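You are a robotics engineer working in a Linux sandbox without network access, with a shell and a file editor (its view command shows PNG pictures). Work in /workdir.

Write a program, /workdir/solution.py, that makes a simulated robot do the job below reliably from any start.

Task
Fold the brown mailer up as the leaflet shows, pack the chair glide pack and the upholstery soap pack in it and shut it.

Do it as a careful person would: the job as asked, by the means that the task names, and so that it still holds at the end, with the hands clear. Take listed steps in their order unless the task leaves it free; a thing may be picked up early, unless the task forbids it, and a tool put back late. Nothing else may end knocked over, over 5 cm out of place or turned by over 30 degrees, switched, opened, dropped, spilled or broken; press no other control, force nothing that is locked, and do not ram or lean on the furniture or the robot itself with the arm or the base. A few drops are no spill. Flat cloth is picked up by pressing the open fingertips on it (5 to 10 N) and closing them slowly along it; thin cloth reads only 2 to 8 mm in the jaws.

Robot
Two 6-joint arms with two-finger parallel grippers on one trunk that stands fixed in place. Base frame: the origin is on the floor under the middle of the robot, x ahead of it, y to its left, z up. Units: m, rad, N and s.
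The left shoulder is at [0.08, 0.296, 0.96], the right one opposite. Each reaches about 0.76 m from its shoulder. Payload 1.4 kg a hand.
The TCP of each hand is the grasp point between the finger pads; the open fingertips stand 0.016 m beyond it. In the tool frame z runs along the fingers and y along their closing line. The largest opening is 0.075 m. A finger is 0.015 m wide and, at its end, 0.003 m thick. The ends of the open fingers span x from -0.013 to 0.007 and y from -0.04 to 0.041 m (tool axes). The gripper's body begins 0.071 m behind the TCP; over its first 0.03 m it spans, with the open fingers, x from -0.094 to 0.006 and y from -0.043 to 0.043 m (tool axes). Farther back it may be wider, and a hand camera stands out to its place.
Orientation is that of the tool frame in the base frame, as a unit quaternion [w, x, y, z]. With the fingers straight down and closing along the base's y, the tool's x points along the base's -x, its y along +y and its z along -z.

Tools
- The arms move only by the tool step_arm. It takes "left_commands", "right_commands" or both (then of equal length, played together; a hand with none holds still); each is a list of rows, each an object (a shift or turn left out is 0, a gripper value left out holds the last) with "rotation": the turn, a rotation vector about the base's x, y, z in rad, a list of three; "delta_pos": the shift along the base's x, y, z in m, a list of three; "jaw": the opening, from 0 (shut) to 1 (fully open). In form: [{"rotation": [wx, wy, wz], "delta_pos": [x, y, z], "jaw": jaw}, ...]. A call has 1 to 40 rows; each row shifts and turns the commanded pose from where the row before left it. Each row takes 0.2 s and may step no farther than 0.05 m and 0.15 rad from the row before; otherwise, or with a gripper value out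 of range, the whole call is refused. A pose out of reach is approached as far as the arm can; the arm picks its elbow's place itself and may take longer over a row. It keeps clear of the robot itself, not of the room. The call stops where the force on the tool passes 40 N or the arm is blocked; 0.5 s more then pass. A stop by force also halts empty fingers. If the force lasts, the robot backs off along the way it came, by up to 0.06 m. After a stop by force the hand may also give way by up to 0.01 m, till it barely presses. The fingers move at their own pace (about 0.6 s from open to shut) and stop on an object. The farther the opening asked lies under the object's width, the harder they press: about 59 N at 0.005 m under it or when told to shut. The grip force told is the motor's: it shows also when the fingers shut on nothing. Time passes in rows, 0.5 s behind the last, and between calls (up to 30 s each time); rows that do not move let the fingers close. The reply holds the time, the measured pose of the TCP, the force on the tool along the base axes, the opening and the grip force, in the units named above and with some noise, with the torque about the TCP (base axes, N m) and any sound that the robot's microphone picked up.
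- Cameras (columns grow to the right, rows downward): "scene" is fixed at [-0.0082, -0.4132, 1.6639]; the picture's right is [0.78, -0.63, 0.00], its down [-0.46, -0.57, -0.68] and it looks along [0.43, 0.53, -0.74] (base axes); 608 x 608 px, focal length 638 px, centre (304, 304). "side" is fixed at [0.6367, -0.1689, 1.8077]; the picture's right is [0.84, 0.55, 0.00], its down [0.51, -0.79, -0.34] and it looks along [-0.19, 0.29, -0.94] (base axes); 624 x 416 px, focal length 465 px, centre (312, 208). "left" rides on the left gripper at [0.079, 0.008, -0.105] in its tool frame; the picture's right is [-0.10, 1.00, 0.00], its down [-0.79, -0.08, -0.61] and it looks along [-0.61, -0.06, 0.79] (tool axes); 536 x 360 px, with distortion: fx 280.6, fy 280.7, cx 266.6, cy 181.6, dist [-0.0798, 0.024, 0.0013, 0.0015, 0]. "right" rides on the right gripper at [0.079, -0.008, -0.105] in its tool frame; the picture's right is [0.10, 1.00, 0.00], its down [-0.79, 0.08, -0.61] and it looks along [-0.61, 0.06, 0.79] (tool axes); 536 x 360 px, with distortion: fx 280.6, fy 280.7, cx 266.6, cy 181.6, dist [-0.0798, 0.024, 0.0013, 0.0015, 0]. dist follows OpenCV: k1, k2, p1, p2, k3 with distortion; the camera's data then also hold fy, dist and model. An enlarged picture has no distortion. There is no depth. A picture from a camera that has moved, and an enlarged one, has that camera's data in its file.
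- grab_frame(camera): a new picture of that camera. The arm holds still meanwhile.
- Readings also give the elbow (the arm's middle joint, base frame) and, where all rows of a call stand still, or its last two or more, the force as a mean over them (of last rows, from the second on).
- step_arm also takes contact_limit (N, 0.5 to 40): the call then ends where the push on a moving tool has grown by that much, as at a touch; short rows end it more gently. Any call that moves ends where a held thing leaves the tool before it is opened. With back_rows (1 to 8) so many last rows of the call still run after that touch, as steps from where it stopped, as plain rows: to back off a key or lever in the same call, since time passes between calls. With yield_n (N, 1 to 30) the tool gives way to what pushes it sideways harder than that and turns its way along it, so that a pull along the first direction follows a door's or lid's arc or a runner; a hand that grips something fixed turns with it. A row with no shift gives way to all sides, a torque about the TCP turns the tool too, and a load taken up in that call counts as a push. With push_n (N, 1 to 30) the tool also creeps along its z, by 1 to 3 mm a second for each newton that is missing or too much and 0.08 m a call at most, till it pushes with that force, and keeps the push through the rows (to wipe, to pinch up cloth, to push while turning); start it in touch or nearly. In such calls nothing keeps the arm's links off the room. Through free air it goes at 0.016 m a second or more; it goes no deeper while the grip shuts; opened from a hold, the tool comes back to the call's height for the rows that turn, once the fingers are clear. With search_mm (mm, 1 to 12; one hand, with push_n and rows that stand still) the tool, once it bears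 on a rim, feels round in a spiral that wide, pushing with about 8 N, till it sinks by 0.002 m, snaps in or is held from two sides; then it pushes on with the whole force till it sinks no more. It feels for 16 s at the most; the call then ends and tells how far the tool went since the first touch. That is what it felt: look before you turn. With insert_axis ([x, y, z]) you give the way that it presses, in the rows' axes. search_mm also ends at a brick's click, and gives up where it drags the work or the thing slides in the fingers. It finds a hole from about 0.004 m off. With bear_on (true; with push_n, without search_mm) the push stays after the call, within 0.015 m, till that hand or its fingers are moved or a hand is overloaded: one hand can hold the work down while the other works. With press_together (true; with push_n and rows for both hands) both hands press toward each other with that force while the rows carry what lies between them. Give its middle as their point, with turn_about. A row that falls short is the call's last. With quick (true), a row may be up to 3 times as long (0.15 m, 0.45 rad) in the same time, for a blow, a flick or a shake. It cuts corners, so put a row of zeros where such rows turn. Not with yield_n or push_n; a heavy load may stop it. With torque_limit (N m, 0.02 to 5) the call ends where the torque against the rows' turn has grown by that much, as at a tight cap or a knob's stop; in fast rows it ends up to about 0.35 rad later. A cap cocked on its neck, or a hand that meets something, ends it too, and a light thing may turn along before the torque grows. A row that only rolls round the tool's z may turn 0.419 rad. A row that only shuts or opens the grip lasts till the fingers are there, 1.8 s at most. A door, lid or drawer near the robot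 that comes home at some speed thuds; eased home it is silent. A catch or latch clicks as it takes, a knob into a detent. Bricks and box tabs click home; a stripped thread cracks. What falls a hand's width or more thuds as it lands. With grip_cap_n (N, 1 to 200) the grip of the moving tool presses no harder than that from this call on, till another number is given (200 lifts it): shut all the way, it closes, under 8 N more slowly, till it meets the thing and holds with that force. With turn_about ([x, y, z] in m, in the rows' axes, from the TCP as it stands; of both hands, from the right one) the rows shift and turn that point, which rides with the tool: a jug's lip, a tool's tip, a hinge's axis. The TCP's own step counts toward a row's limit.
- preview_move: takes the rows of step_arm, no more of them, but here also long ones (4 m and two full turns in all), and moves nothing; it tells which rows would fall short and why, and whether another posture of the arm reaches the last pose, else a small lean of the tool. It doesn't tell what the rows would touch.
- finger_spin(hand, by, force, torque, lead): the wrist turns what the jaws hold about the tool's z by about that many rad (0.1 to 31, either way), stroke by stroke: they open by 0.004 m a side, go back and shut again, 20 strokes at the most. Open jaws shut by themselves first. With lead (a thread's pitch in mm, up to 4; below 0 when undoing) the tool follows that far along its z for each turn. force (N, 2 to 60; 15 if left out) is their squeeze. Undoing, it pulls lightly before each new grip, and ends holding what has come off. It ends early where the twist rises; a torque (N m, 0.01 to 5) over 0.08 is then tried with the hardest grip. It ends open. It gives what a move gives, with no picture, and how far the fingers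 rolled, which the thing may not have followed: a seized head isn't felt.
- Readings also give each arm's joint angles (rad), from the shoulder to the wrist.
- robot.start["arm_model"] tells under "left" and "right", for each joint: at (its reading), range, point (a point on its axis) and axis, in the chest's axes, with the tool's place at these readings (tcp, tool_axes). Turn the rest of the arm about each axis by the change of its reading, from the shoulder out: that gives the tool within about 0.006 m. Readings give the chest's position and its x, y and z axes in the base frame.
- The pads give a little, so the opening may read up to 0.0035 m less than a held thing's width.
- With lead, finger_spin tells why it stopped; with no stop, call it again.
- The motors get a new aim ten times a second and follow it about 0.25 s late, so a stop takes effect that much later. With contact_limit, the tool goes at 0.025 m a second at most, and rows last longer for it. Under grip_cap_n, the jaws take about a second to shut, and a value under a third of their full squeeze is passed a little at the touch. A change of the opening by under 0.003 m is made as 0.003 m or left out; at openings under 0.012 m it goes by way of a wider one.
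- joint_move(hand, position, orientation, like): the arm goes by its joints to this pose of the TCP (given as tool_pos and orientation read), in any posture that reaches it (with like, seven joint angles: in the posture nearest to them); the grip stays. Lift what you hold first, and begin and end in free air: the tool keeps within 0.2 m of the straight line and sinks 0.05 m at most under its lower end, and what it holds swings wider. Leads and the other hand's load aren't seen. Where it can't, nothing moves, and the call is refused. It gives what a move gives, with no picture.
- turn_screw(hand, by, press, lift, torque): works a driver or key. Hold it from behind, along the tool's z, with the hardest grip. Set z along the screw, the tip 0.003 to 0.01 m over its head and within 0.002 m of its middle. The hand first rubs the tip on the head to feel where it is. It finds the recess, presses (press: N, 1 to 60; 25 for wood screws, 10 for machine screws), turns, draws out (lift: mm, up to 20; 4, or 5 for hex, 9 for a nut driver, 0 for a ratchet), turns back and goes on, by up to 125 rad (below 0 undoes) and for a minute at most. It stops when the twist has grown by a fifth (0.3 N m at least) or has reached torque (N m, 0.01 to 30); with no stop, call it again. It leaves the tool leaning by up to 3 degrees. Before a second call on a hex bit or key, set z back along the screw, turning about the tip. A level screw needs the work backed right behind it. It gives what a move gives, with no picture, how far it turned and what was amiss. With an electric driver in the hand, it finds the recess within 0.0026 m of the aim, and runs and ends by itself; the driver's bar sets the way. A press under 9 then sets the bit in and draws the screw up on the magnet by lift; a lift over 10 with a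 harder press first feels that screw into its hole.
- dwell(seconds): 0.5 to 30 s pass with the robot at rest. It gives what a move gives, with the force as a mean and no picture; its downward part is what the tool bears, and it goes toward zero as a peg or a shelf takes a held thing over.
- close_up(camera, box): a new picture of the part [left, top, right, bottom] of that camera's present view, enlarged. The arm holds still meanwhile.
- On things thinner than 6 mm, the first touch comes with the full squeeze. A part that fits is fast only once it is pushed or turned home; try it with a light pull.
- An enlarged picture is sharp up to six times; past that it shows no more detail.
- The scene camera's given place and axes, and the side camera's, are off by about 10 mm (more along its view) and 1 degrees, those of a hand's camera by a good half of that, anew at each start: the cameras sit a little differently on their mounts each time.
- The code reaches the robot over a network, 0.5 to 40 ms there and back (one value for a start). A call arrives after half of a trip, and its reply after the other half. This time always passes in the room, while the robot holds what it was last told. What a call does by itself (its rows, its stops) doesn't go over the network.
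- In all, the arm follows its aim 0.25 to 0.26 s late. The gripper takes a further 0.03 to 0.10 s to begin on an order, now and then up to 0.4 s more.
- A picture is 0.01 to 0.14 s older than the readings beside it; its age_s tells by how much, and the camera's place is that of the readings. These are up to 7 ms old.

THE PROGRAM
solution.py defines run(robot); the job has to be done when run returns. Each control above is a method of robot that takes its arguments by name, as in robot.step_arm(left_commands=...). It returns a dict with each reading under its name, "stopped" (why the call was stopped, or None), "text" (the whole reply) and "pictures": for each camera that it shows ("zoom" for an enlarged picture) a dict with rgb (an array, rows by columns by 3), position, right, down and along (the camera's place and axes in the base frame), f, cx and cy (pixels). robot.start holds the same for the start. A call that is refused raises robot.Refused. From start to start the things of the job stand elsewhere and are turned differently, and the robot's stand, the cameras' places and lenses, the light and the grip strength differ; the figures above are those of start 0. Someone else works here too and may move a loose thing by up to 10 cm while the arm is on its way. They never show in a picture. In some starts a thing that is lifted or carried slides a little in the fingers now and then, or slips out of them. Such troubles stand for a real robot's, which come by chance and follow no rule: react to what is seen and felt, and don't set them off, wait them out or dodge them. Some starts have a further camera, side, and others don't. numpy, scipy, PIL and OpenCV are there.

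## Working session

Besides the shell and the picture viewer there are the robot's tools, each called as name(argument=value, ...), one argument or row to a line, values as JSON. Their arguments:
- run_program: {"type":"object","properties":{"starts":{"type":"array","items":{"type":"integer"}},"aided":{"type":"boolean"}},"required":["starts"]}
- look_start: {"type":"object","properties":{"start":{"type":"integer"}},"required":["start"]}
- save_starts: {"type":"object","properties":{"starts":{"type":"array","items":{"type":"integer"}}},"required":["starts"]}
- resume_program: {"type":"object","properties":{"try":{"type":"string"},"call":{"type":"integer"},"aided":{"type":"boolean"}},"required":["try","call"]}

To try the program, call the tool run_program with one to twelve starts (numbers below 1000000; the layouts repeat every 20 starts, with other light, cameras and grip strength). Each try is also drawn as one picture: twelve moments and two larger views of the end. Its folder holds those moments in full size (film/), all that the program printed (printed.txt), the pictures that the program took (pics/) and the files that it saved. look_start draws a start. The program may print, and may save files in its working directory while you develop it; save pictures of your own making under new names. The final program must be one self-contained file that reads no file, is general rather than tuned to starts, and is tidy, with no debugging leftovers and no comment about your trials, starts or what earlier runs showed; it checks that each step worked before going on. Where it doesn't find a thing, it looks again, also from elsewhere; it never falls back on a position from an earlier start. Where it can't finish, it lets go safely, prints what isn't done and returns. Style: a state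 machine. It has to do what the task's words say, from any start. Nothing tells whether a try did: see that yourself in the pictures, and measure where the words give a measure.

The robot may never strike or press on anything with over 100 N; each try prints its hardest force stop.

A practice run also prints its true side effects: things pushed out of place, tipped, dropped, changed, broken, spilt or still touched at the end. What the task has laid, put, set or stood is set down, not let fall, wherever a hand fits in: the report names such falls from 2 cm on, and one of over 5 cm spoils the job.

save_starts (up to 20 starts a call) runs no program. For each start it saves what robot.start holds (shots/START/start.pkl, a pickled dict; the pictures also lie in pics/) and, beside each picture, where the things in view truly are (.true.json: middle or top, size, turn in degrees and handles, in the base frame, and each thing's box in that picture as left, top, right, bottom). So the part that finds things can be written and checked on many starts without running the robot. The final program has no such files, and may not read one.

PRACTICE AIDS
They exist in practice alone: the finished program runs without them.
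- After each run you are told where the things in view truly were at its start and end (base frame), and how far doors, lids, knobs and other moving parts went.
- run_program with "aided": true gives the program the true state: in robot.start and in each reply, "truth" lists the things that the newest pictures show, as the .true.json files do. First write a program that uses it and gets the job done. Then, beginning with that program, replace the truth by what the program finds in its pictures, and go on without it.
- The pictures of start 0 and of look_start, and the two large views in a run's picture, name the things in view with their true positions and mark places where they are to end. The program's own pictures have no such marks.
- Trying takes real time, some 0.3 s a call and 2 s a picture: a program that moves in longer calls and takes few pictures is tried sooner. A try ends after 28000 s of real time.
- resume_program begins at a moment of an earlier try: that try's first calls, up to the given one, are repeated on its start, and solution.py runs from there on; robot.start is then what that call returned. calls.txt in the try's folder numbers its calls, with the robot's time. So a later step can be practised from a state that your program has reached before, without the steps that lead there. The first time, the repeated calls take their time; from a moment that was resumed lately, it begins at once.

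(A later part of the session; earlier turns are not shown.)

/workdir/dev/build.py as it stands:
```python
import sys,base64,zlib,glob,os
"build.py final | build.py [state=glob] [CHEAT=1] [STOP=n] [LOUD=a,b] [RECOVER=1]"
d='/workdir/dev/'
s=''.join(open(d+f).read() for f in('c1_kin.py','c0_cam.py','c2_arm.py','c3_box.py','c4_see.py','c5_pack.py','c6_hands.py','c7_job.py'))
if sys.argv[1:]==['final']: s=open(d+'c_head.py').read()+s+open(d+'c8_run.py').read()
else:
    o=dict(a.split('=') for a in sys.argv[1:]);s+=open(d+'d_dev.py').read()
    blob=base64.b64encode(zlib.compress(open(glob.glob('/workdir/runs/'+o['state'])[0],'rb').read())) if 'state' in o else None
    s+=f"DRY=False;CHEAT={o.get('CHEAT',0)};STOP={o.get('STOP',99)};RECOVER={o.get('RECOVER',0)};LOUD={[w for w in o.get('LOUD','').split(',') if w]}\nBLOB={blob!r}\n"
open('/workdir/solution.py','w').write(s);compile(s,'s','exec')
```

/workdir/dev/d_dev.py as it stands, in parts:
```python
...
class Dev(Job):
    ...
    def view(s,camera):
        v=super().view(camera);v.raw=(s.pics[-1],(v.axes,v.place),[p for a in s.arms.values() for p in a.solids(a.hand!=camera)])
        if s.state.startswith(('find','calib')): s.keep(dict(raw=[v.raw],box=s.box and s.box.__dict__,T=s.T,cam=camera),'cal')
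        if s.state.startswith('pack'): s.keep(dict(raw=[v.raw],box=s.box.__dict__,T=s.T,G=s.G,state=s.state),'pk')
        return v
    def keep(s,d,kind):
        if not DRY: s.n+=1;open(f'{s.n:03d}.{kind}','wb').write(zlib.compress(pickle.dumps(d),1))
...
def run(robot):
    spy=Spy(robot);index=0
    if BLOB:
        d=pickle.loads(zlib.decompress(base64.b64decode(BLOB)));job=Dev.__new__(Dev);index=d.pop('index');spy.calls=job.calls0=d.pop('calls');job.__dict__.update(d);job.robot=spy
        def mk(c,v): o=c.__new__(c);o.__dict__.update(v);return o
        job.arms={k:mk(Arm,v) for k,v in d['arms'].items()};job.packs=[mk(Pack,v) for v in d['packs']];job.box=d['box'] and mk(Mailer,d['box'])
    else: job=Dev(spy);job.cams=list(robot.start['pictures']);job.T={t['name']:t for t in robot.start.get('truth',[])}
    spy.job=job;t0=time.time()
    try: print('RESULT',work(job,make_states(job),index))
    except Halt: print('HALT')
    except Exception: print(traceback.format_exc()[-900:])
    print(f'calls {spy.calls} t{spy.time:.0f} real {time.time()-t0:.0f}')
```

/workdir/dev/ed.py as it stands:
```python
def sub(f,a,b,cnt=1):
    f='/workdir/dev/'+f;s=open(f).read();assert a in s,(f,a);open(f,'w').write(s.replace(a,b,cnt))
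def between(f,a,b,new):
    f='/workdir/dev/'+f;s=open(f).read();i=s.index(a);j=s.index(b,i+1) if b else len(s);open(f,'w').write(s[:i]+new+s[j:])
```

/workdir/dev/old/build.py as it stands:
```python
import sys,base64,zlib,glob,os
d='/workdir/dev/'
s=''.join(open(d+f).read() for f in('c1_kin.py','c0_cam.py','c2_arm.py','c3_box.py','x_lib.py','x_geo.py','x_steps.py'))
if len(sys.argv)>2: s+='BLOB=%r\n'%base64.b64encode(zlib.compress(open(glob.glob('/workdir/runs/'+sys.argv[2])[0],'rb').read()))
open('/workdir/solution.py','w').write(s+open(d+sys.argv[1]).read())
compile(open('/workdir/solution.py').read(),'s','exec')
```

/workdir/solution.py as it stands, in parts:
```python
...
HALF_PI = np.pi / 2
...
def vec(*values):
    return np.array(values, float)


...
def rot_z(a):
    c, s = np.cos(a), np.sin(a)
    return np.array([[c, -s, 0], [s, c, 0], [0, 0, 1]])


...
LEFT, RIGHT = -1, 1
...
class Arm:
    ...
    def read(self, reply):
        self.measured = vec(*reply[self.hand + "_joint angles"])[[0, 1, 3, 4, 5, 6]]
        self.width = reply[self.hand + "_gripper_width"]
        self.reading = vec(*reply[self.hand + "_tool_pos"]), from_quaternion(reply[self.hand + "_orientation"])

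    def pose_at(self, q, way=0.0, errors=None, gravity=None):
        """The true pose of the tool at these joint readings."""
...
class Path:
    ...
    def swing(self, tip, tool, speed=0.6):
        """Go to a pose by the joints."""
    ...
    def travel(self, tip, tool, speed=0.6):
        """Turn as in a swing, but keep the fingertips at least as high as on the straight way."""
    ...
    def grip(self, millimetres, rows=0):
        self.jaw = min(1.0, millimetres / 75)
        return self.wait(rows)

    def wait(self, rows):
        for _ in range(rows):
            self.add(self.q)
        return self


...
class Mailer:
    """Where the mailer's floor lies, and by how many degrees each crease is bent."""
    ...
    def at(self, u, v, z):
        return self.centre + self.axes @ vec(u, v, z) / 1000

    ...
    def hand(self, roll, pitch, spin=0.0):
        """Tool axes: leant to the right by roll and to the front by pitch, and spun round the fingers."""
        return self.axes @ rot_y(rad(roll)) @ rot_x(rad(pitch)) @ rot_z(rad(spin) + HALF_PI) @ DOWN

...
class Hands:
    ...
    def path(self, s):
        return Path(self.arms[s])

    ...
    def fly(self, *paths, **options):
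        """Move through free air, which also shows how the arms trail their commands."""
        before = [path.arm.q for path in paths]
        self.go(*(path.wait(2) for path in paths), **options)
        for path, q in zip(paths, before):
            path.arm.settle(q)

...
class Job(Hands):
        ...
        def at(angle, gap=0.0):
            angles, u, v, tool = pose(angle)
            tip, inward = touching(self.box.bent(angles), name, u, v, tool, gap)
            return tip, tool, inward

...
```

resume_program(
  try="066_start10",
  call=123,
  aided=true,
)

```text
start 10: the program ran to its end; ended at 603 s after 59 calls; force stops 0; side effects: mailer front is still touched; picture: runs/068_start10/film.png
truly, at the start (base frame, m): brown mailer middle [0.357, 0.26, 0.741], turned -91.0 degrees; chair glide pack middle [0.608, -0.143, 0.749], turned 125.0 degrees; brown mailer inside top [0.361, 0.26, 0.743], turned -91.0 degrees; upholstery soap pack middle [0.599, -0.032, 0.749], turned 128.0 degrees; brown mailer left outer wall middle [0.358, 0.385, 0.741], turned to -0.0 degrees (shut 90.0, open 0.0); brown mailer left front ear middle [0.271, 0.376, 0.741], turned to -0.0 degrees (shut 90.0, open 0.0); brown mailer left wall top middle [0.358, 0.42, 0.741], turned to 0.0 degrees (shut 90.0, open 0.0); brown mailer front wall middle [0.269, 0.261, 0.741], turned to 0.0 degrees (shut 90.0, open 0.0); brown mailer left back ear middle [0.444, 0.374, 0.741], turned to 0.0 degrees (shut 90.0, open 0.0); brown mailer back wall middle [0.445, 0.259, 0.741], turned to -0.0 degrees (shut 90.0, open 0.0); brown mailer left inner wall middle [0.359, 0.454, 0.741], turned to 0.0 degrees (shut 90.0, open 0.0); brown mailer left lid wing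 middle [0.532, 0.363, 0.741], turned to 0.0 degrees (shut 90.0, open 0.0); brown mailer right outer wall middle [0.355, 0.135, 0.741], turned to -0.0 degrees (shut 90.0, open 0.0); brown mailer lid middle [0.531, 0.258, 0.741], turned to -0.0 degrees (shut 90.0, open 0.0); brown mailer right front ear middle [0.269, 0.146, 0.741], turned to -0.0 degrees (shut 90.0, open 0.0); brown mailer right back ear middle [0.442, 0.144, 0.741], turned to 0.0 degrees (shut 90.0, open 0.0)
truly, at the end (base frame, m): brown mailer middle [0.437, 0.231, 0.742], turned -86.0 degrees; chair glide pack middle [0.608, -0.143, 0.749], turned 125.0 degrees; brown mailer inside top [0.441, 0.232, 0.743], turned -86.0 degrees; upholstery soap pack middle [0.599, -0.032, 0.749], turned 128.0 degrees; brown mailer right front ear middle [0.386, 0.113, 0.772], turned to 1.3 degrees (shut 90.0, open 0.0); brown mailer front wall middle [0.378, 0.227, 0.773], turned to 86.4 degrees (shut 90.0, open 0.0); brown mailer left inner wall middle [0.427, 0.38, 0.824], turned to 8.1 degrees (shut 90.0, open 0.0); brown mailer right outer wall middle [0.445, 0.107, 0.742], turned to 0.7 degrees (shut 90.0, open 0.0); brown mailer left wall top middle [0.428, 0.369, 0.791], turned to 18.2 degrees (shut 90.0, open 0.0); brown mailer right wall top middle [0.447, 0.072, 0.743], turned to 6.7 degrees (shut 90.0, open 0.0); brown mailer left lid wing middle [0.509, 0.33, 0.86], turned to 58.1 degrees (shut 90.0, open 0.0); brown mailer right inner wall middle [0.448, 0.052, 0.769], turned to 50.5 degrees (shut 90.0, open 0.0); brown mailer right back ear middle [0.511, 0.121, 0.77], turned to -1.1 degrees (shut 90.0, open 0.0); brown mailer left outer wall middle [0.429, 0.346, 0.765], turned to 46.4 degrees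 (shut 90.0, open 0.0); brown mailer back wall middle [0.504, 0.235, 0.772], turned to 70.3 degrees (shut 90.0, open 0.0); brown mailer left front ear middle [0.397, 0.321, 0.774], turned to 83.9 degrees (shut 90.0, open 0.0)
truly, parts that move: brown mailer left outer wall turns from 90 (shut) to 0 (open) degrees: -0 at the start, -1.9 to 90.4 on the way, 46.4 at the end; brown mailer left front ear turns from 90 (shut) to 0 (open) degrees: -0 at the start, -0 to 161.4 on the way, 83.9 at the end; brown mailer left wall top turns from 90 (shut) to 0 (open) degrees: 0 at the start, 0 to 155.6 on the way, 18.2 at the end; brown mailer front wall turns from 90 (shut) to 0 (open) degrees: 0 at the start, 0 to 92.5 on the way, 86.4 at the end; brown mailer left back ear turns from 90 (shut) to 0 (open) degrees: 0 at the start, -1.3 to 148.2 on the way, 90.3 at the end; brown mailer back wall turns from 90 (shut) to 0 (open) degrees: -0 at the start, -0 to 82.9 on the way, 70.3 at the end; brown mailer left inner wall turns from 90 (shut) to 0 (open) degrees: 0 at the start, 0 to 29.9 on the way, 8.1 at the end; brown mailer left lid wing turns from 90 (shut) to 0 (open) degrees: 0 at the start, 0 to 87.2 on the way, 58.1 at the end
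[7] fold the left back ear call 123 t0
    r(77,-112,58) d(0,-3,-1) f(-0,1,-1) w41
    r(38,-76,33) d(-12,9,15) f(1,-2,-1) w2 F=55 B=80
  pinch 2.3 (-12,9,15)
    r(40,-51,34) d(-10,5,4) f(2,-1,-5) w2 F=89
    r(44,-48,33) d(-6,8,4) f(1,-1,-10) w2
    l(-193,-21,136) d(2,-1,1) f(-0,1,0) w0
  look30 369/409 moved(-6,10)y-0.9 rt=46 ri=7 | err(0,-3)y-0.3 rt:6 ri:51 lt:52 li:10
    l(-164,81,78) d(-1,0,-1) f(-0,0,0) w0
    l(-72,70,56) d(-14,14,11) f(3,2,-3) w0 F=92 B=67 lbe=89 lw=86
    l(-123,-28,115) d(-0,5,5) f(0,-1,-0) w0 B=83 lbe=52 lw=51
    l(-193,-21,135) d(2,-1,0) f(-0,0,0) w0
  look31 273/328 moved(18,-2)y-2.1 B=81 rt=39 ri=14 lbe=67 lw=47 | err(-1,0)y0.6 rfe:1 rt:6 ri:51 li:10
[7] fold the left back ear call 138 t445
    l(-142,-1,78) d(-1,0,0) f(0,0,0) w0
    l(-60,59,51) d(-2,6,6) f(1,1,-2) w0 B=57 lbe=147
    l(-123,-29,114) d(-0,7,4) f(-0,-3,2) w0 lbe=88
    l(-193,-20,135) d(2,-0,0) f(-0,0,1) w0 B=62
  look32 320/379 moved(-1,-1)y0.4 rt=34 ri=18 lbe=92 | err(-0,-0)y-0.0 rfe:1 rt:6 ri:51 lt:52 li:10
[8] fold the left front ear call 146 t480
  look33 298/349 moved(-0,-3)y0.2 rt=30 lfe=102 | err(-0,-2)y0.2 rfe:1 rt:6 ri:51 lfe:97 lt:52 li:9
[9] fold the left flap call 154 t516
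  look34 317/352 moved(-1,0)y0.1 lt=117 li=-12 | err(0,-2)y0.3 rfe:1 rt:6 ri:51 lfe:97 lt:94 li:10
[10] stand the back wall up for the left wall call 162 t548
  look35 291/337 moved(1,0)y-0.0 B=83 rt=22 lt=125 li=-20 | err(-0,-1)y0.3 B:83 rfe:1 rt:6 ri:51 lfe:97 lt:94 li:10
[11] lock the left wall call 169 t568
    l(-180,-43,85) d(2,-1,-2) f(-0,-0,0) w75 B=83 rbe=-1 lfe=97 lt=94
    r(53,-56,37) d(9,4,4) f(-3,-1,-5) w2 F=90 ro=2
    l(-127,-2,32) d(-2,-2,1) f(1,1,-1) w75
    l(-79,3,74) d(-9,3,-2) f(4,0,-0) w75 r(52,-56,33) d(10,4,3) f(-2,-0,-12) w2 B=74 lw=69 lo=79 lt=9 li=3
    l(-111,1,24) d(-36,1,17) f(7,8,-24) w45 B=68 lfe=87 lw=58 lo=51 lt=67 li=22
    l(-111,2,25) d(-29,2,17) f(4,8,-19) w44 lt=61 li=27
    l(-112,2,25) d(-21,2,17) f(4,8,-17) w44 lt=58 li=30
    l(-112,2,24) d(-21,2,16) f(3,8,-16) w46 lo=48 lt=68 li=21
    l(-112,2,23) d(-22,2,15) f(3,7,-15) w46
    l(-112,2,23) d(-22,2,15) f(3,7,-15) w46
    l(-113,-49,110) d(-20,11,-10) f(5,-9,14) w33 F=92 lfe=91 lo=90 lt=2 li=3
  stop stopped in row 14 (left hand): the held thing left the tool; the commanded pose is now the
lock the left wall: a motion was stopped: stopped in row 14 (left hand): the held thing left the tool; the commanded pose is now the measured one
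HALT
calls 182 t603 real 326
```

```bash
cd /workdir/dev; python3 - <<'EOF'
from ed import *
sub('d_dev.py',"    try: print('RESULT'","    if 'experiment' in globals(): return experiment(job)\n    try: print('RESULT'")
sub('build.py',"open('/workdir/solution.py','w')","if 'X' in locals().get('o',{}): s+=open(d+o['X']).read()\nopen('/workdir/solution.py','w')")
EOF
cat > x1.py <<'EOF'
def experiment(j):
    j.state='find';b=Mailer(vec(.36,.0,.74),rot_z(-HALF_PI))
    j.fly(j.path(LEFT).swing(b.at(-190,0,110),b.hand(-35,0,-90)))
    for spin,jaw in((0,0),(45,0),(90,0),(90,75),(-45,0),(-90,0),(0,75)):
        j.fly(j.path(RIGHT).grip(jaw).travel(b.at(0,0 if spin else -30,50),b.hand(0,0,spin)).wait(3));v=j.view('left');a=j.arms[RIGHT]
        j.keep(dict(raw=v.raw,pose=a.pose_at(a.measured,a.way),w=a.width),'hand')
EOF
python3 build.py state='065*/73.state' X=x1.py
```

```text
(no output)
```

resume_program(
  try="065_start3",
  call=73,
)

```text
start 3: the program crashed; ended at 238 s after 11 calls; force stops 0; side effects: none; picture: runs/069_start3/film.png
truly, at the start (base frame, m): brown mailer middle [0.337, 0.144, 0.741], turned -59.0 degrees; chair glide pack middle [0.479, -0.332, 0.749], turned -25.0 degrees; brown mailer inside top [0.34, 0.146, 0.743], turned -59.0 degrees; upholstery soap pack middle [0.568, -0.197, 0.749], turned -113.0 degrees; brown mailer front wall middle [0.262, 0.098, 0.741], turned to 0.0 degrees (shut 90.0, open 0.0); brown mailer left front ear middle [0.203, 0.197, 0.741], turned to -0.0 degrees (shut 90.0, open 0.0); brown mailer left outer wall middle [0.271, 0.251, 0.741], turned to -0.0 degrees (shut 90.0, open 0.0); brown mailer back wall middle [0.412, 0.19, 0.741], turned to -0.0 degrees (shut 90.0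, open 0.0); brown mailer right front ear middle [0.323, 0.001, 0.741], turned to -0.0 degrees (shut 90.0, open 0.0); brown mailer right outer wall middle [0.402, 0.037, 0.741], turned to -0.0 degrees (shut 90.0, open 0.0); brown mailer left wall top middle [0.253, 0.28, 0.741], turned to 0.0 degrees (shut 90.0, open 0.0); brown mailer left back ear middle [0.351, 0.287, 0.741], turned to 0.0 degrees (shut 90.0, open 0.0); brown mailer right back ear middle [0.471, 0.091, 0.741], turned to 0.0 degrees (shut 90.0, open 0.0); brown mailer right wall top middle [0.42, 0.008, 0.741], turned to 0.0 degrees (shut 90.0, open 0.0); brown mailer left inner wall middle [0.235, 0.31, 0.741], turned to 0.0 degrees (shut 90.0, open 0.0); brown mailer lid middle [0.485, 0.235, 0.741], turned to -0.0 degrees (shut 90.0, open 0.0)
truly, at the end (base frame, m): brown mailer middle [0.308, 0.086, 0.742], turned -86.0 degrees; chair glide pack middle [0.479, -0.332, 0.749], turned -25.0 degrees; brown mailer inside top [0.312, 0.087, 0.743], turned -86.0 degrees; upholstery soap pack middle [0.568, -0.197, 0.749], turned -113.0 degrees; brown mailer right outer wall middle [0.316, -0.038, 0.741], turned to -0.0 degrees (shut 90.0, open 0.0); brown mailer right back ear middle [0.402, -0.023, 0.742], turned to 0.1 degrees (shut 90.0, open 0.0); brown mailer right wall top middle [0.318, -0.073, 0.742], turned to 0.4 degrees (shut 90.0, open 0.0); brown mailer back wall middle [0.396, 0.092, 0.742], turned to -0.0 degrees (shut 90.0, open 0.0); brown mailer left back ear middle [0.387, 0.207, 0.741], turned to -0.0 degrees (shut 90.0, open 0.0); brown mailer right inner wall middle [0.321, -0.107, 0.742], turned to -0.0 degrees (shut 90.0, open 0.0); brown mailer left outer wall middle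 [0.3, 0.211, 0.742], turned to 0.0 degrees (shut 90.0, open 0.0); brown mailer left wall top middle [0.298, 0.246, 0.742], turned to -0.0 degrees (shut 90.0, open 0.0); brown mailer right front ear middle [0.229, -0.034, 0.742], turned to 0.0 degrees (shut 90.0, open 0.0); brown mailer right lid wing middle [0.489, -0.007, 0.742], turned to 0.1 degrees (shut 90.0, open 0.0); brown mailer left inner wall middle [0.295, 0.28, 0.742], turned to -0.0 degrees (shut 90.0, open 0.0); brown mailer front wall middle [0.22, 0.081, 0.742], turned to 0.1 degrees (shut 90.0, open 0.0)
truly, parts that move: brown mailer front wall turns from 90 (shut) to 0 (open) degrees: 0 at the start, 0 to 0.1 on the way, 0.1 at the end; brown mailer left front ear turns from 90 (shut) to 0 (open) degrees: -0 at the start, -0 to -0 on the way, 0 at the end; brown mailer left outer wall turns from 90 (shut) to 0 (open) degrees: -0 at the start, -0 to -0 on the way, 0 at the end; brown mailer back wall turns from 90 (shut) to 0 (open) degrees: -0 at the start, -0 to -0 on the way, -0 at the end; brown mailer right front ear turns from 90 (shut) to 0 (open) degrees: -0 at the start, -0 to 0.1 on the way, 0 at the end; brown mailer right outer wall turns from 90 (shut) to 0 (open) degrees: -0 at the start, -0 to -0 on the way, -0 at the end; brown mailer left wall top turns from 90 (shut) to 0 (open) degrees: 0 at the start, 0 to 0 on the way, -0 at the end; brown mailer left back ear turns from 90 (shut) to 0 (open) degrees: 0 at the start, 0 to 0 on the way, -0 at the end
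Traceback (most recent call last):
  File "solution.py", line 1911, in run
    if 'experiment' in globals(): return experiment(job)
                                         ~~~~~~~~~~^^^^^
  File "solution.py", line 1922, in experiment
    j.fly(j.path(RIGHT).grip(jaw).travel(b.at(0,0 if spin else -30,50),b.hand(0,0,spin)).wait(3));v=j.view('left');a=j.arms[RIGHT]
          ~~~~~~~~~~~~~~~~~~~~~~~~~~~~~~^^^^^^^^^^^^^^^^^^^^^^^^^^^^^^^^^^^^^^^^^^^^^^^^
  File "solution.py", line 447, in travel
    self.swing(tip, tool, speed)
    ~~~~~~~~~~^^^^^^^^^^^^^^^^^^
  File "solution.py", line 429, in swing
    raise Unfinished(f"a place is out of the {self.arm.hand} hand's reach: {tip} {q}")
<run_path>.Unfinished: a place is out of the right hand's reach: [0.36 0.   0.79] [0.702 0.642 1.697 0.826 1.527 2.303]
```

```bash
cd /workdir/dev; ls; wc -l c*.py d_dev.py build.py; ls ../runs/069_start3
```

```text
an.py
base.py
build.py
c0_cam.py
c1_kin.py
c2_arm.py
c3_box.py
c4_see.py
c5_pack.py
c6_hands.py
c7_job.py
d_dev.py
dr.sh
dry.py
ed.py
fitcol.py
lay.py
layouts.pkl
lib.py
lk.py
m.sh
mont.py
old
opt.py
plot.py
prev.pkl
rect.py
stats.py
t.py
ta.py
x1.py
   94 c0_cam.py
  150 c1_kin.py
  267 c2_arm.py
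  103 c3_box.py
  267 c4_see.py
   67 c5_pack.py
  216 c6_hands.py
  655 c7_job.py
   96 d_dev.py
   11 build.py
 1926 total
027.cal
028.hand
029.cal
030.hand
031.cal
032.hand
033.cal
034.hand
035.cal
036.hand
calls.txt
film
film.png
pics
printed.txt
solution.py
```

```bash
cd /workdir/dev; cat c2_arm.py c3_box.py
```

```text
# ------------------------------------------------------------------- arms

ROW_TIME = 0.2
STIFFNESS = vec(80, 80, 80, 10, 10, 10)
TIP = vec(-0.002, 0, 0.016)


def block(xs, ys, zs):
    return np.array([(x, y, z) for x in xs for y in ys for z in zs], float)


# The shape of the hand in tool axes, and the thickness of the arm.
FINGER = [np.vstack([block((-0.008, 0.005), (0, 0.002), [0.016]), block((-0.036, 0.007), (0, 0.008), [-0.013])]),
          np.vstack([block((-0.036, 0.007), (0, 0.008), [-0.013]), block((-0.085, 0.008), (0, 0.022), [-0.055])])]
PALM = block((-0.09, 0.008), (-0.062, 0.062), (-0.056, -0.075))
WRIST = [block((-0.094, 0.008), (-0.06, 0.06), (-0.07, -0.125)), block((-0.08, -0.005), (-0.04, 0.04), (-0.12, -0.21)),
         block((0, 0.1), (-0.02, 0.02), (-0.09, -0.145))]
BALL = block(*[(-0.035, 0.035)] * 3)

# What sets the true hand apart from its reading, and how large each part may be.
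ERROR_SPREAD = np.concatenate([
    [0.012] * 3, [0.015] * 3,                    # shift and turn of the arm's foot
    [0.012, 0.015, 0.015, 0.04, 0.04, 0.015],    # joint offsets
    [0, 0.001, 0.002, 0.01, 0.01, 0],            # sag per N m
    [0.001] * 6,                                 # backlash
    [0.006] * 6,                                 # scale of the joint readings
    [0.005] * 3, [0.01] * 3]) + 1e-6             # shift and turn of the hand camera
ERROR_MEAN = np.zeros(36)
ERROR_MEAN[18:24] = -0.0015

# How far each joint stays behind its aim: friction, friction per N m, droop per N m, and offset.
LAG_MEAN = np.array([[5.8, 1.5, 0, 0.5], [7, 1.55, 0.5, -7], [9, 1.1, -1, 1],
                     [10, 7, -4, 2.5], [10.7, 15, -7.5, 1.8], [10.6, 10, 0, 0]]) / 1000
LAG_SPREAD = np.array([[1, 0, 0, 1], [1.5, 0.2, 0.4, 3], [1.5, 0.2, 0.5, 3],
                       [1.5, 3, 2, 2], [1.5, 3, 2, 1], [1, 0, 0, 2]]) / 1000
LAG_SCATTER = vec(2.5, 3.6, 5, 4.5, 2.5, 3.2) / 1000


class Unfinished(Exception):
    """A step that cannot be done or did not work."""


class Stopped(Unfinished):
    """A motion that the robot broke off."""


class Arm:
    """One arm: its calibration, its friction and the pose that it was last told."""

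    def __init__(self, hand, reply):
        self.hand = hand
        self.errors = ERROR_MEAN.copy()
        self.lag = LAG_MEAN.copy()
        self.lag_doubt = np.array([np.diag(row ** 2) for row in LAG_SPREAD])
        self.read(reply)
        self.q = self.measured.copy()
        self.way = np.zeros(6)
        self.aim = self.q
        self.astray = False
        self.force = np.zeros(3)
        self.jaw = min(1.0, self.width / 0.075)
        self.told = self.reading
        picture = reply["pictures"][hand]
        axes, place = camera_pose(picture)
        self.mount = self.told[1].T @ axes, self.told[1].T @ (place - self.told[0])

    def read(self, reply):
        self.measured = vec(*reply[self.hand + "_joint angles"])[[0, 1, 3, 4, 5, 6]]
        self.width = reply[self.hand + "_gripper_width"]
        self.reading = vec(*reply[self.hand + "_tool_pos"]), from_quaternion(reply[self.hand + "_orientation"])

    def pose_at(self, q, way=0.0, errors=None, gravity=None):
        """The true pose of the tool at these joint readings."""
        e = self.errors if errors is None else errors
        gravity = gravity_torques(self.hand, q) if gravity is None else gravity
        true_q = q + e[6:12] + e[12:18] * gravity + e[18:24] * way + e[24:30] * (q - Q_MIDDLE)
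        p, tool = chain(self.hand, true_q)[2:]
        root, lean = arm_root(self.hand), turn(e[3:6])
        return root + e[:3] + lean @ (p - root), lean @ tool

    def camera_at(self, q, way=0.0, errors=None, gravity=None):
        e = self.errors if errors is None else errors
        p, tool = self.pose_at(q, way, e, gravity)
        return tool @ turn(e[33:36]) @ self.mount[0], p + tool @ (self.mount[1] + e[30:33])

    def tip(self, planned=False):
        """Where the middle between the fingertips is, and the tool's axes."""
        p, tool = self.pose_at(self.q) if planned else self.pose_at(self.measured, self.way)
        return p + tool @ TIP, tool

    def solids(self, with_arm):
        """Clouds of points, each round a convex part of the hand or the arm."""
        p, tool = self.pose_at(self.measured, self.way)
        clouds = [(part + (0, self.width / 2, 0)) * (1, s, 1) for part in FINGER for s in (1, -1)]
        clouds = [p + part @ tool.T for part in clouds + [PALM] + (WRIST if with_arm else [])]
        if with_arm:
            joints = chain(self.hand, self.measured)[0]
            clouds += [np.linspace(a + BALL, b + BALL, 6).reshape(-1, 3) for a, b in zip(joints[1:4], joints[2:5])]
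        return clouds

    def joints_for(self, tip, tool):
        """The joint readings that put the fingertips there, or None."""
        p = tip - tool @ TIP
        aim_p, aim_tool = p, tool
        q = inverse(self.hand, p, tool)
        if q is None:
            aim_p = p + 0.03 * unit(arm_root(self.hand) - p)
        for _ in range(4):
            q = inverse(self.hand, aim_p, aim_tool)
            if q is None:
                return None
            got_p, got_tool = self.pose_at(q)
            aim_p, aim_tool = aim_p + p - got_p, tool @ got_tool.T @ aim_tool
        return q

    def lag_terms(self, torque=0.0):
        gravity = gravity_torques(self.hand, self.q)
        return np.column_stack([self.way, self.way * np.abs(torque - gravity), gravity, np.ones(6)])

    def settle(self, before):
        """Learn from a motion through free air that began at these joint angles."""
        if self.astray or np.abs(self.q - self.measured).max() > 0.03:
            self.told = chain(self.hand, self.aim - self.q + self.measured)[2:]
            self.astray = False
            return
        for j, terms in enumerate(self.lag_terms()):
            if abs(self.way[j]) == 1 and abs(self.q[j] - before[j]) > 0.015:
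                miss = self.aim[j] - self.measured[j] - terms @ self.lag[j]
                spread = self.lag_doubt[j] @ terms
                variance = terms @ spread + LAG_SCATTER[j] ** 2
                if miss * miss < 12 * variance:
                    self.lag[j] += spread * miss / variance
                    self.lag_doubt[j] -= np.outer(spread, spread) / variance

    def give_in(self):
        """Take the place where the arm has come to rest as its plan."""
        self.q, self.force = self.measured.copy(), np.zeros(3)

    def advance(self, q, jaw, force):
        """The pose to tell the arm so that its joints go on to q and it pushes with that force."""
        self.way = np.clip(self.way + (q - self.q) / 0.0015, -1, 1)
        self.q, self.jaw, self.force = q, jaw, force
        points, axes, p, tool = chain(self.hand, q)
        torque = np.cross(axes, p + tool @ TIP - points) @ force
        aim = q + (self.lag_terms(torque) * self.lag).sum(1) + torque / STIFFNESS
        aim = np.clip(aim, Q_LOW + 0.012, Q_HIGH - 0.012)
        self.aim = aim
        return *chain(self.hand, aim)[2:], jaw


class Path:
    """A motion of one arm, laid out as joint angles for every row."""

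    def __init__(self, arm):
        self.arm = arm
        self.rows = []
        self.q, self.jaw, self.force = arm.q, arm.jaw, arm.force
        self.tip, self.tool = arm.tip(planned=True)

    def add(self, q, force=None):
        self.q = q
        self.force = self.force if force is None else force
        self.rows.append((q, self.jaw, self.force))

    def line(self, tip=None, tool=None, speed=0.06, force=None, rows=None):
        tip = self.tip if tip is None else tip
        tool = self.tool if tool is None else tool
        start_force = self.force
        force = start_force if force is None else np.asarray(force, float)
        rotation = turn_of(tool @ self.tool.T)
        length = max(np.linalg.norm(tip - self.tip), 0.15 * np.linalg.norm(rotation))
        count = rows or max(1, int(np.ceil(length / (speed * ROW_TIME))))
        for f in parts(count):
            q = self.arm.joints_for(self.tip + f * (tip - self.tip), turn(f * rotation) @ self.tool)
            if joint_margin(q) < -0.02:
                raise Unfinished(f"a place is out of the {self.arm.hand} hand's reach: {tip} {q}")
            self.add(q, start_force + f * (force - start_force))
        self.tip, self.tool = tip, tool
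        return self

    def swing(self, tip, tool, speed=0.6):
        """Go to a pose by the joints."""
        q = self.arm.joints_for(tip, tool)
        if joint_margin(q) < -0.02:
            raise Unfinished(f"a place is out of the {self.arm.hand} hand's reach: {tip} {q}")
        start = self.q
        count = int(np.abs((q - start) * [1.5, 1.5, 1.3, 1, 1, 0.7]).max() / (speed * ROW_TIME)) + 2
        for f in parts(count):
            self.add(start + (q - start) * (0.6 * f + 0.4 * f * f * (3 - 2 * f)))
        self.tip, self.tool = tip, tool
        return self

    def swivel(self, point, rotation, rows):
        """Turn the hand about a point."""
        tip, tool = self.tip, self.tool
        for f in parts(rows):
            self.line(point + turn(f * rotation) @ (tip - point), turn(f * rotation) @ tool)
        return self

    def travel(self, tip, tool, speed=0.6):
        """Turn as in a swing, but keep the fingertips at least as high as on the straight way."""
        start, first = self.tip, len(self.rows)
        self.swing(tip, tool, speed)
        count = len(self.rows) - first
        for k in range(count - 1):
            q, jaw, force = self.rows[first + k]
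            p, axes = self.arm.pose_at(q)
            f = (k + 1) / count
            straight = self.arm.joints_for(start + (tip - start) * (0.6 * f + 0.4 * f * f * (3 - 2 * f)), axes)
            if joint_margin(straight) > 0:
                self.rows[first + k] = straight, jaw, force
        return self

    def grip(self, millimetres, rows=0):
        self.jaw = min(1.0, millimetres / 75)
        return self.wait(rows)

    def wait(self, rows):
        for _ in range(rows):
            self.add(self.q)
        return self


def rows_between(start, goals):
    """Command rows for one or both hands that lead from the start poses through the goals."""
    commands = {hand + "_commands": [] for hand in start}
    reached, poses = [], dict(start)
    for k, goal in enumerate(goals):
        steps = {hand: (p - poses[hand][0], turn_of(tool @ poses[hand][1].T)) for hand, (p, tool, _) in goal.items()}
        cuts = 1 + int(max(max(np.linalg.norm(d) / 0.049, np.linalg.norm(w) / 0.148) for d, w in steps.values()))
        if len(reached) + cuts > 40:
            break
        for hand, (shift, rotation) in steps.items():
            row = {"delta_pos": (shift / cuts).tolist(), "rotation": (rotation / cuts).tolist(),
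                   "jaw": float(goal[hand][2])}
            commands[hand + "_commands"] += [row] * cuts
            poses[hand] = goal[hand][:2]
        reached += [k] * cuts
    return commands, reached, poses


def play(robot, arms, *paths, may_lose=False, **options):
    """Run the paths of one or both arms together."""
    count = max(len(path.rows) for path in paths)
    for path in paths:
        path.wait(count - len(path.rows))
    goals = [{path.arm.hand: path.arm.advance(*path.rows[k]) for path in paths} for k in range(count)]
    while goals:
        commands, reached, poses = rows_between({path.arm.hand: path.arm.told for path in paths}, goals)
        reply = robot.step_arm(**commands, **options)
        for arm in arms:
            arm.read(reply)
        done = reached[-1] + 1
        for path in paths:
            path.arm.astray |= any(key.startswith(path.arm.hand + " hand out of reach") for key in reply)
            path.arm.told = path.arm.reading if reply["stopped"] else poses[path.arm.hand]
        if reply["stopped"]:
            row = re.search(r"row (\d+)", reply["stopped"])
            if not (may_lose and row and "left the tool" in reply["stopped"]):
                for path in paths:
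                    path.arm.give_in()
                raise Stopped("a motion was stopped: " + reply["stopped"])
            done = reached[min(int(row.group(1)), len(reached)) - 1]
        goals = goals[done:]
    return reply


# ----------------------------------------------------------------- mailer
# The blank is laid out in millimetres: u to the right, v toward the lid.

THICK = 3.0
EAR = [(90.3, 59.5), (137.7, 59.5), (141.9, 63.5), (141.9, 101.2), (116.9, 115.2), (90.3, 117)]
WING = [(82.5 + 53.2 * t, 122 + 46.6 * t * t) for t in np.linspace(0, 1, 7)] + [(135.7, 204), (82.5, 222.8)]
TUCK = [(77.2, 229.5)] + [(57.2 + 20 * np.cos(a), 266 + 20 * np.sin(a)) for a in np.linspace(0, HALF_PI, 5)]
SLOTS = [[(u + a, v + b) for a, b in ((-2.2, -11.7), (-2.2, 11.7), (2.2, 11.7), (2.2, -11.7))]
         for u in (-86.3, 86.3) for v in (-29.7, 29.7)]
FRONT = [(0, -108), (5.5, -109.5), (9.5, -113.5), (11, -119), (90.3, -119), (90.3, -56.5)]


def mirrored(half):
    return half + [(-u, v) for u, v in half[::-1] if u]


def make_panels():
    """For each panel: its parent, a point on its crease, the way away from the crease, its outline."""
    panels = {
        "base": (None, (0, 0), (0, 1), mirrored([(93.3, -56.5), (93.3, 56.5)])),
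        "front": ("base", (0, -56.5), (0, -1), mirrored(FRONT)),
        "back": ("base", (0, 56.5), (0, 1), mirrored([(90.3, 56.5), (90.3, 119.4)])),
        "lid": ("back", (0, 119.4), (0, 1), mirrored([(82.5, 119.4), (82.5, 229.5)])),
        "tuck": ("lid", (0, 229.5), (0, 1), mirrored(TUCK))}
    for side, s in (("right", 1), ("left", -1)):
        for name, parent, crease, outline in (
                ("front ear", "front", 90.3, [(u, -v) for u, v in EAR[::-1]]),
                ("back ear", "back", 90.3, EAR),
                ("wing", "lid", 82.5, WING),
                ("outer", "base", 93.3, [(93.3, -57.8), (156.3, -57.8), (156.3, 57.8), (93.3, 57.8)]),
                ("top", side + " outer", 156.3, [(156.3, -53.9), (163.2, -53.6), (163.2, 53.6), (156.3, 53.9)]),
                ("inner", side + " top", 163.2, [(163.2, -53.6), (223, -50.6), (223, 50.6), (163.2, 53.6)])):
            panels[f"{side} {name}"] = parent, (s * crease, 0), (s, 0), [(s * u, v) for u, v in outline[::s]]
    return {name: (parent, vec(*point, THICK / 2), vec(*away, 0), np.array(outline))
            for name, (parent, point, away, outline) in panels.items()}


PANELS = make_panels()
CREASES = [name for name in PANELS if name != "base"]


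def panel_frame(name, angles):
    """The turn and shift that take the flat blank's points to where this panel stands."""
    parent, point, away, _ = PANELS[name]
    if parent is None:
        return np.eye(3), np.zeros(3)
    axes, shift = panel_frame(parent, angles)
    fold = turn(np.cross(away, EZ) * rad(angles[name]))
    return axes @ fold, shift + axes @ (point - fold @ point)


class Mailer:
    """Where the mailer's floor lies, and by how many degrees each crease is bent."""

    def __init__(self, centre, axes, angles=None):
        self.centre, self.axes = centre, axes
        self.angles = {**dict.fromkeys(CREASES, 0.0), **(angles or {})}

    @property
    def yaw(self):
        return np.arctan2(self.axes[1, 0], self.axes[0, 0])

    def bent(self, angles):
        return Mailer(self.centre, self.axes, {**self.angles, **angles})

    def moved(self, shift, rotation=(0, 0, 0)):
        return Mailer(self.centre + shift, turn(rotation) @ self.axes, self.angles)

    def toward(self, other, part):
        return self.moved(part * (other.centre - self.centre), part * turn_of(other.axes @ self.axes.T))

    def at(self, u, v, z):
        return self.centre + self.axes @ vec(u, v, z) / 1000

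    def way(self, u, v, z):
        return self.axes @ vec(u, v, z)

    def local(self, points):
        return (points - self.centre) @ self.axes * 1000

    def frame(self, name):
        """The panel's axes, and the place of the flat blank's origin in the panel's plane."""
        axes, shift = panel_frame(name, self.angles)
        return self.axes @ axes, self.at(*shift)

    def on(self, name, u, v, z=THICK / 2):
        axes, origin = self.frame(name)
        return origin + axes @ vec(u, v, z) / 1000

    def polygons(self):
        frames = [(self.frame(name), PANELS[name][3]) for name in PANELS]
        return [origin + (outline @ axes[:, :2].T + axes[:, 2] * THICK / 2) / 1000
                for (axes, origin), outline in frames]

    def hand(self, roll, pitch, spin=0.0):
        """Tool axes: leant to the right by roll and to the front by pitch, and spun round the fingers."""
        return self.axes @ rot_y(rad(roll)) @ rot_x(rad(pitch)) @ rot_z(rad(spin) + HALF_PI) @ DOWN

    def flap(self, s):
        """How far the inner wall of this side is bent against the outer one."""
        return self.angles[NAME[s] + " top"] + self.angles[NAME[s] + " inner"]
```

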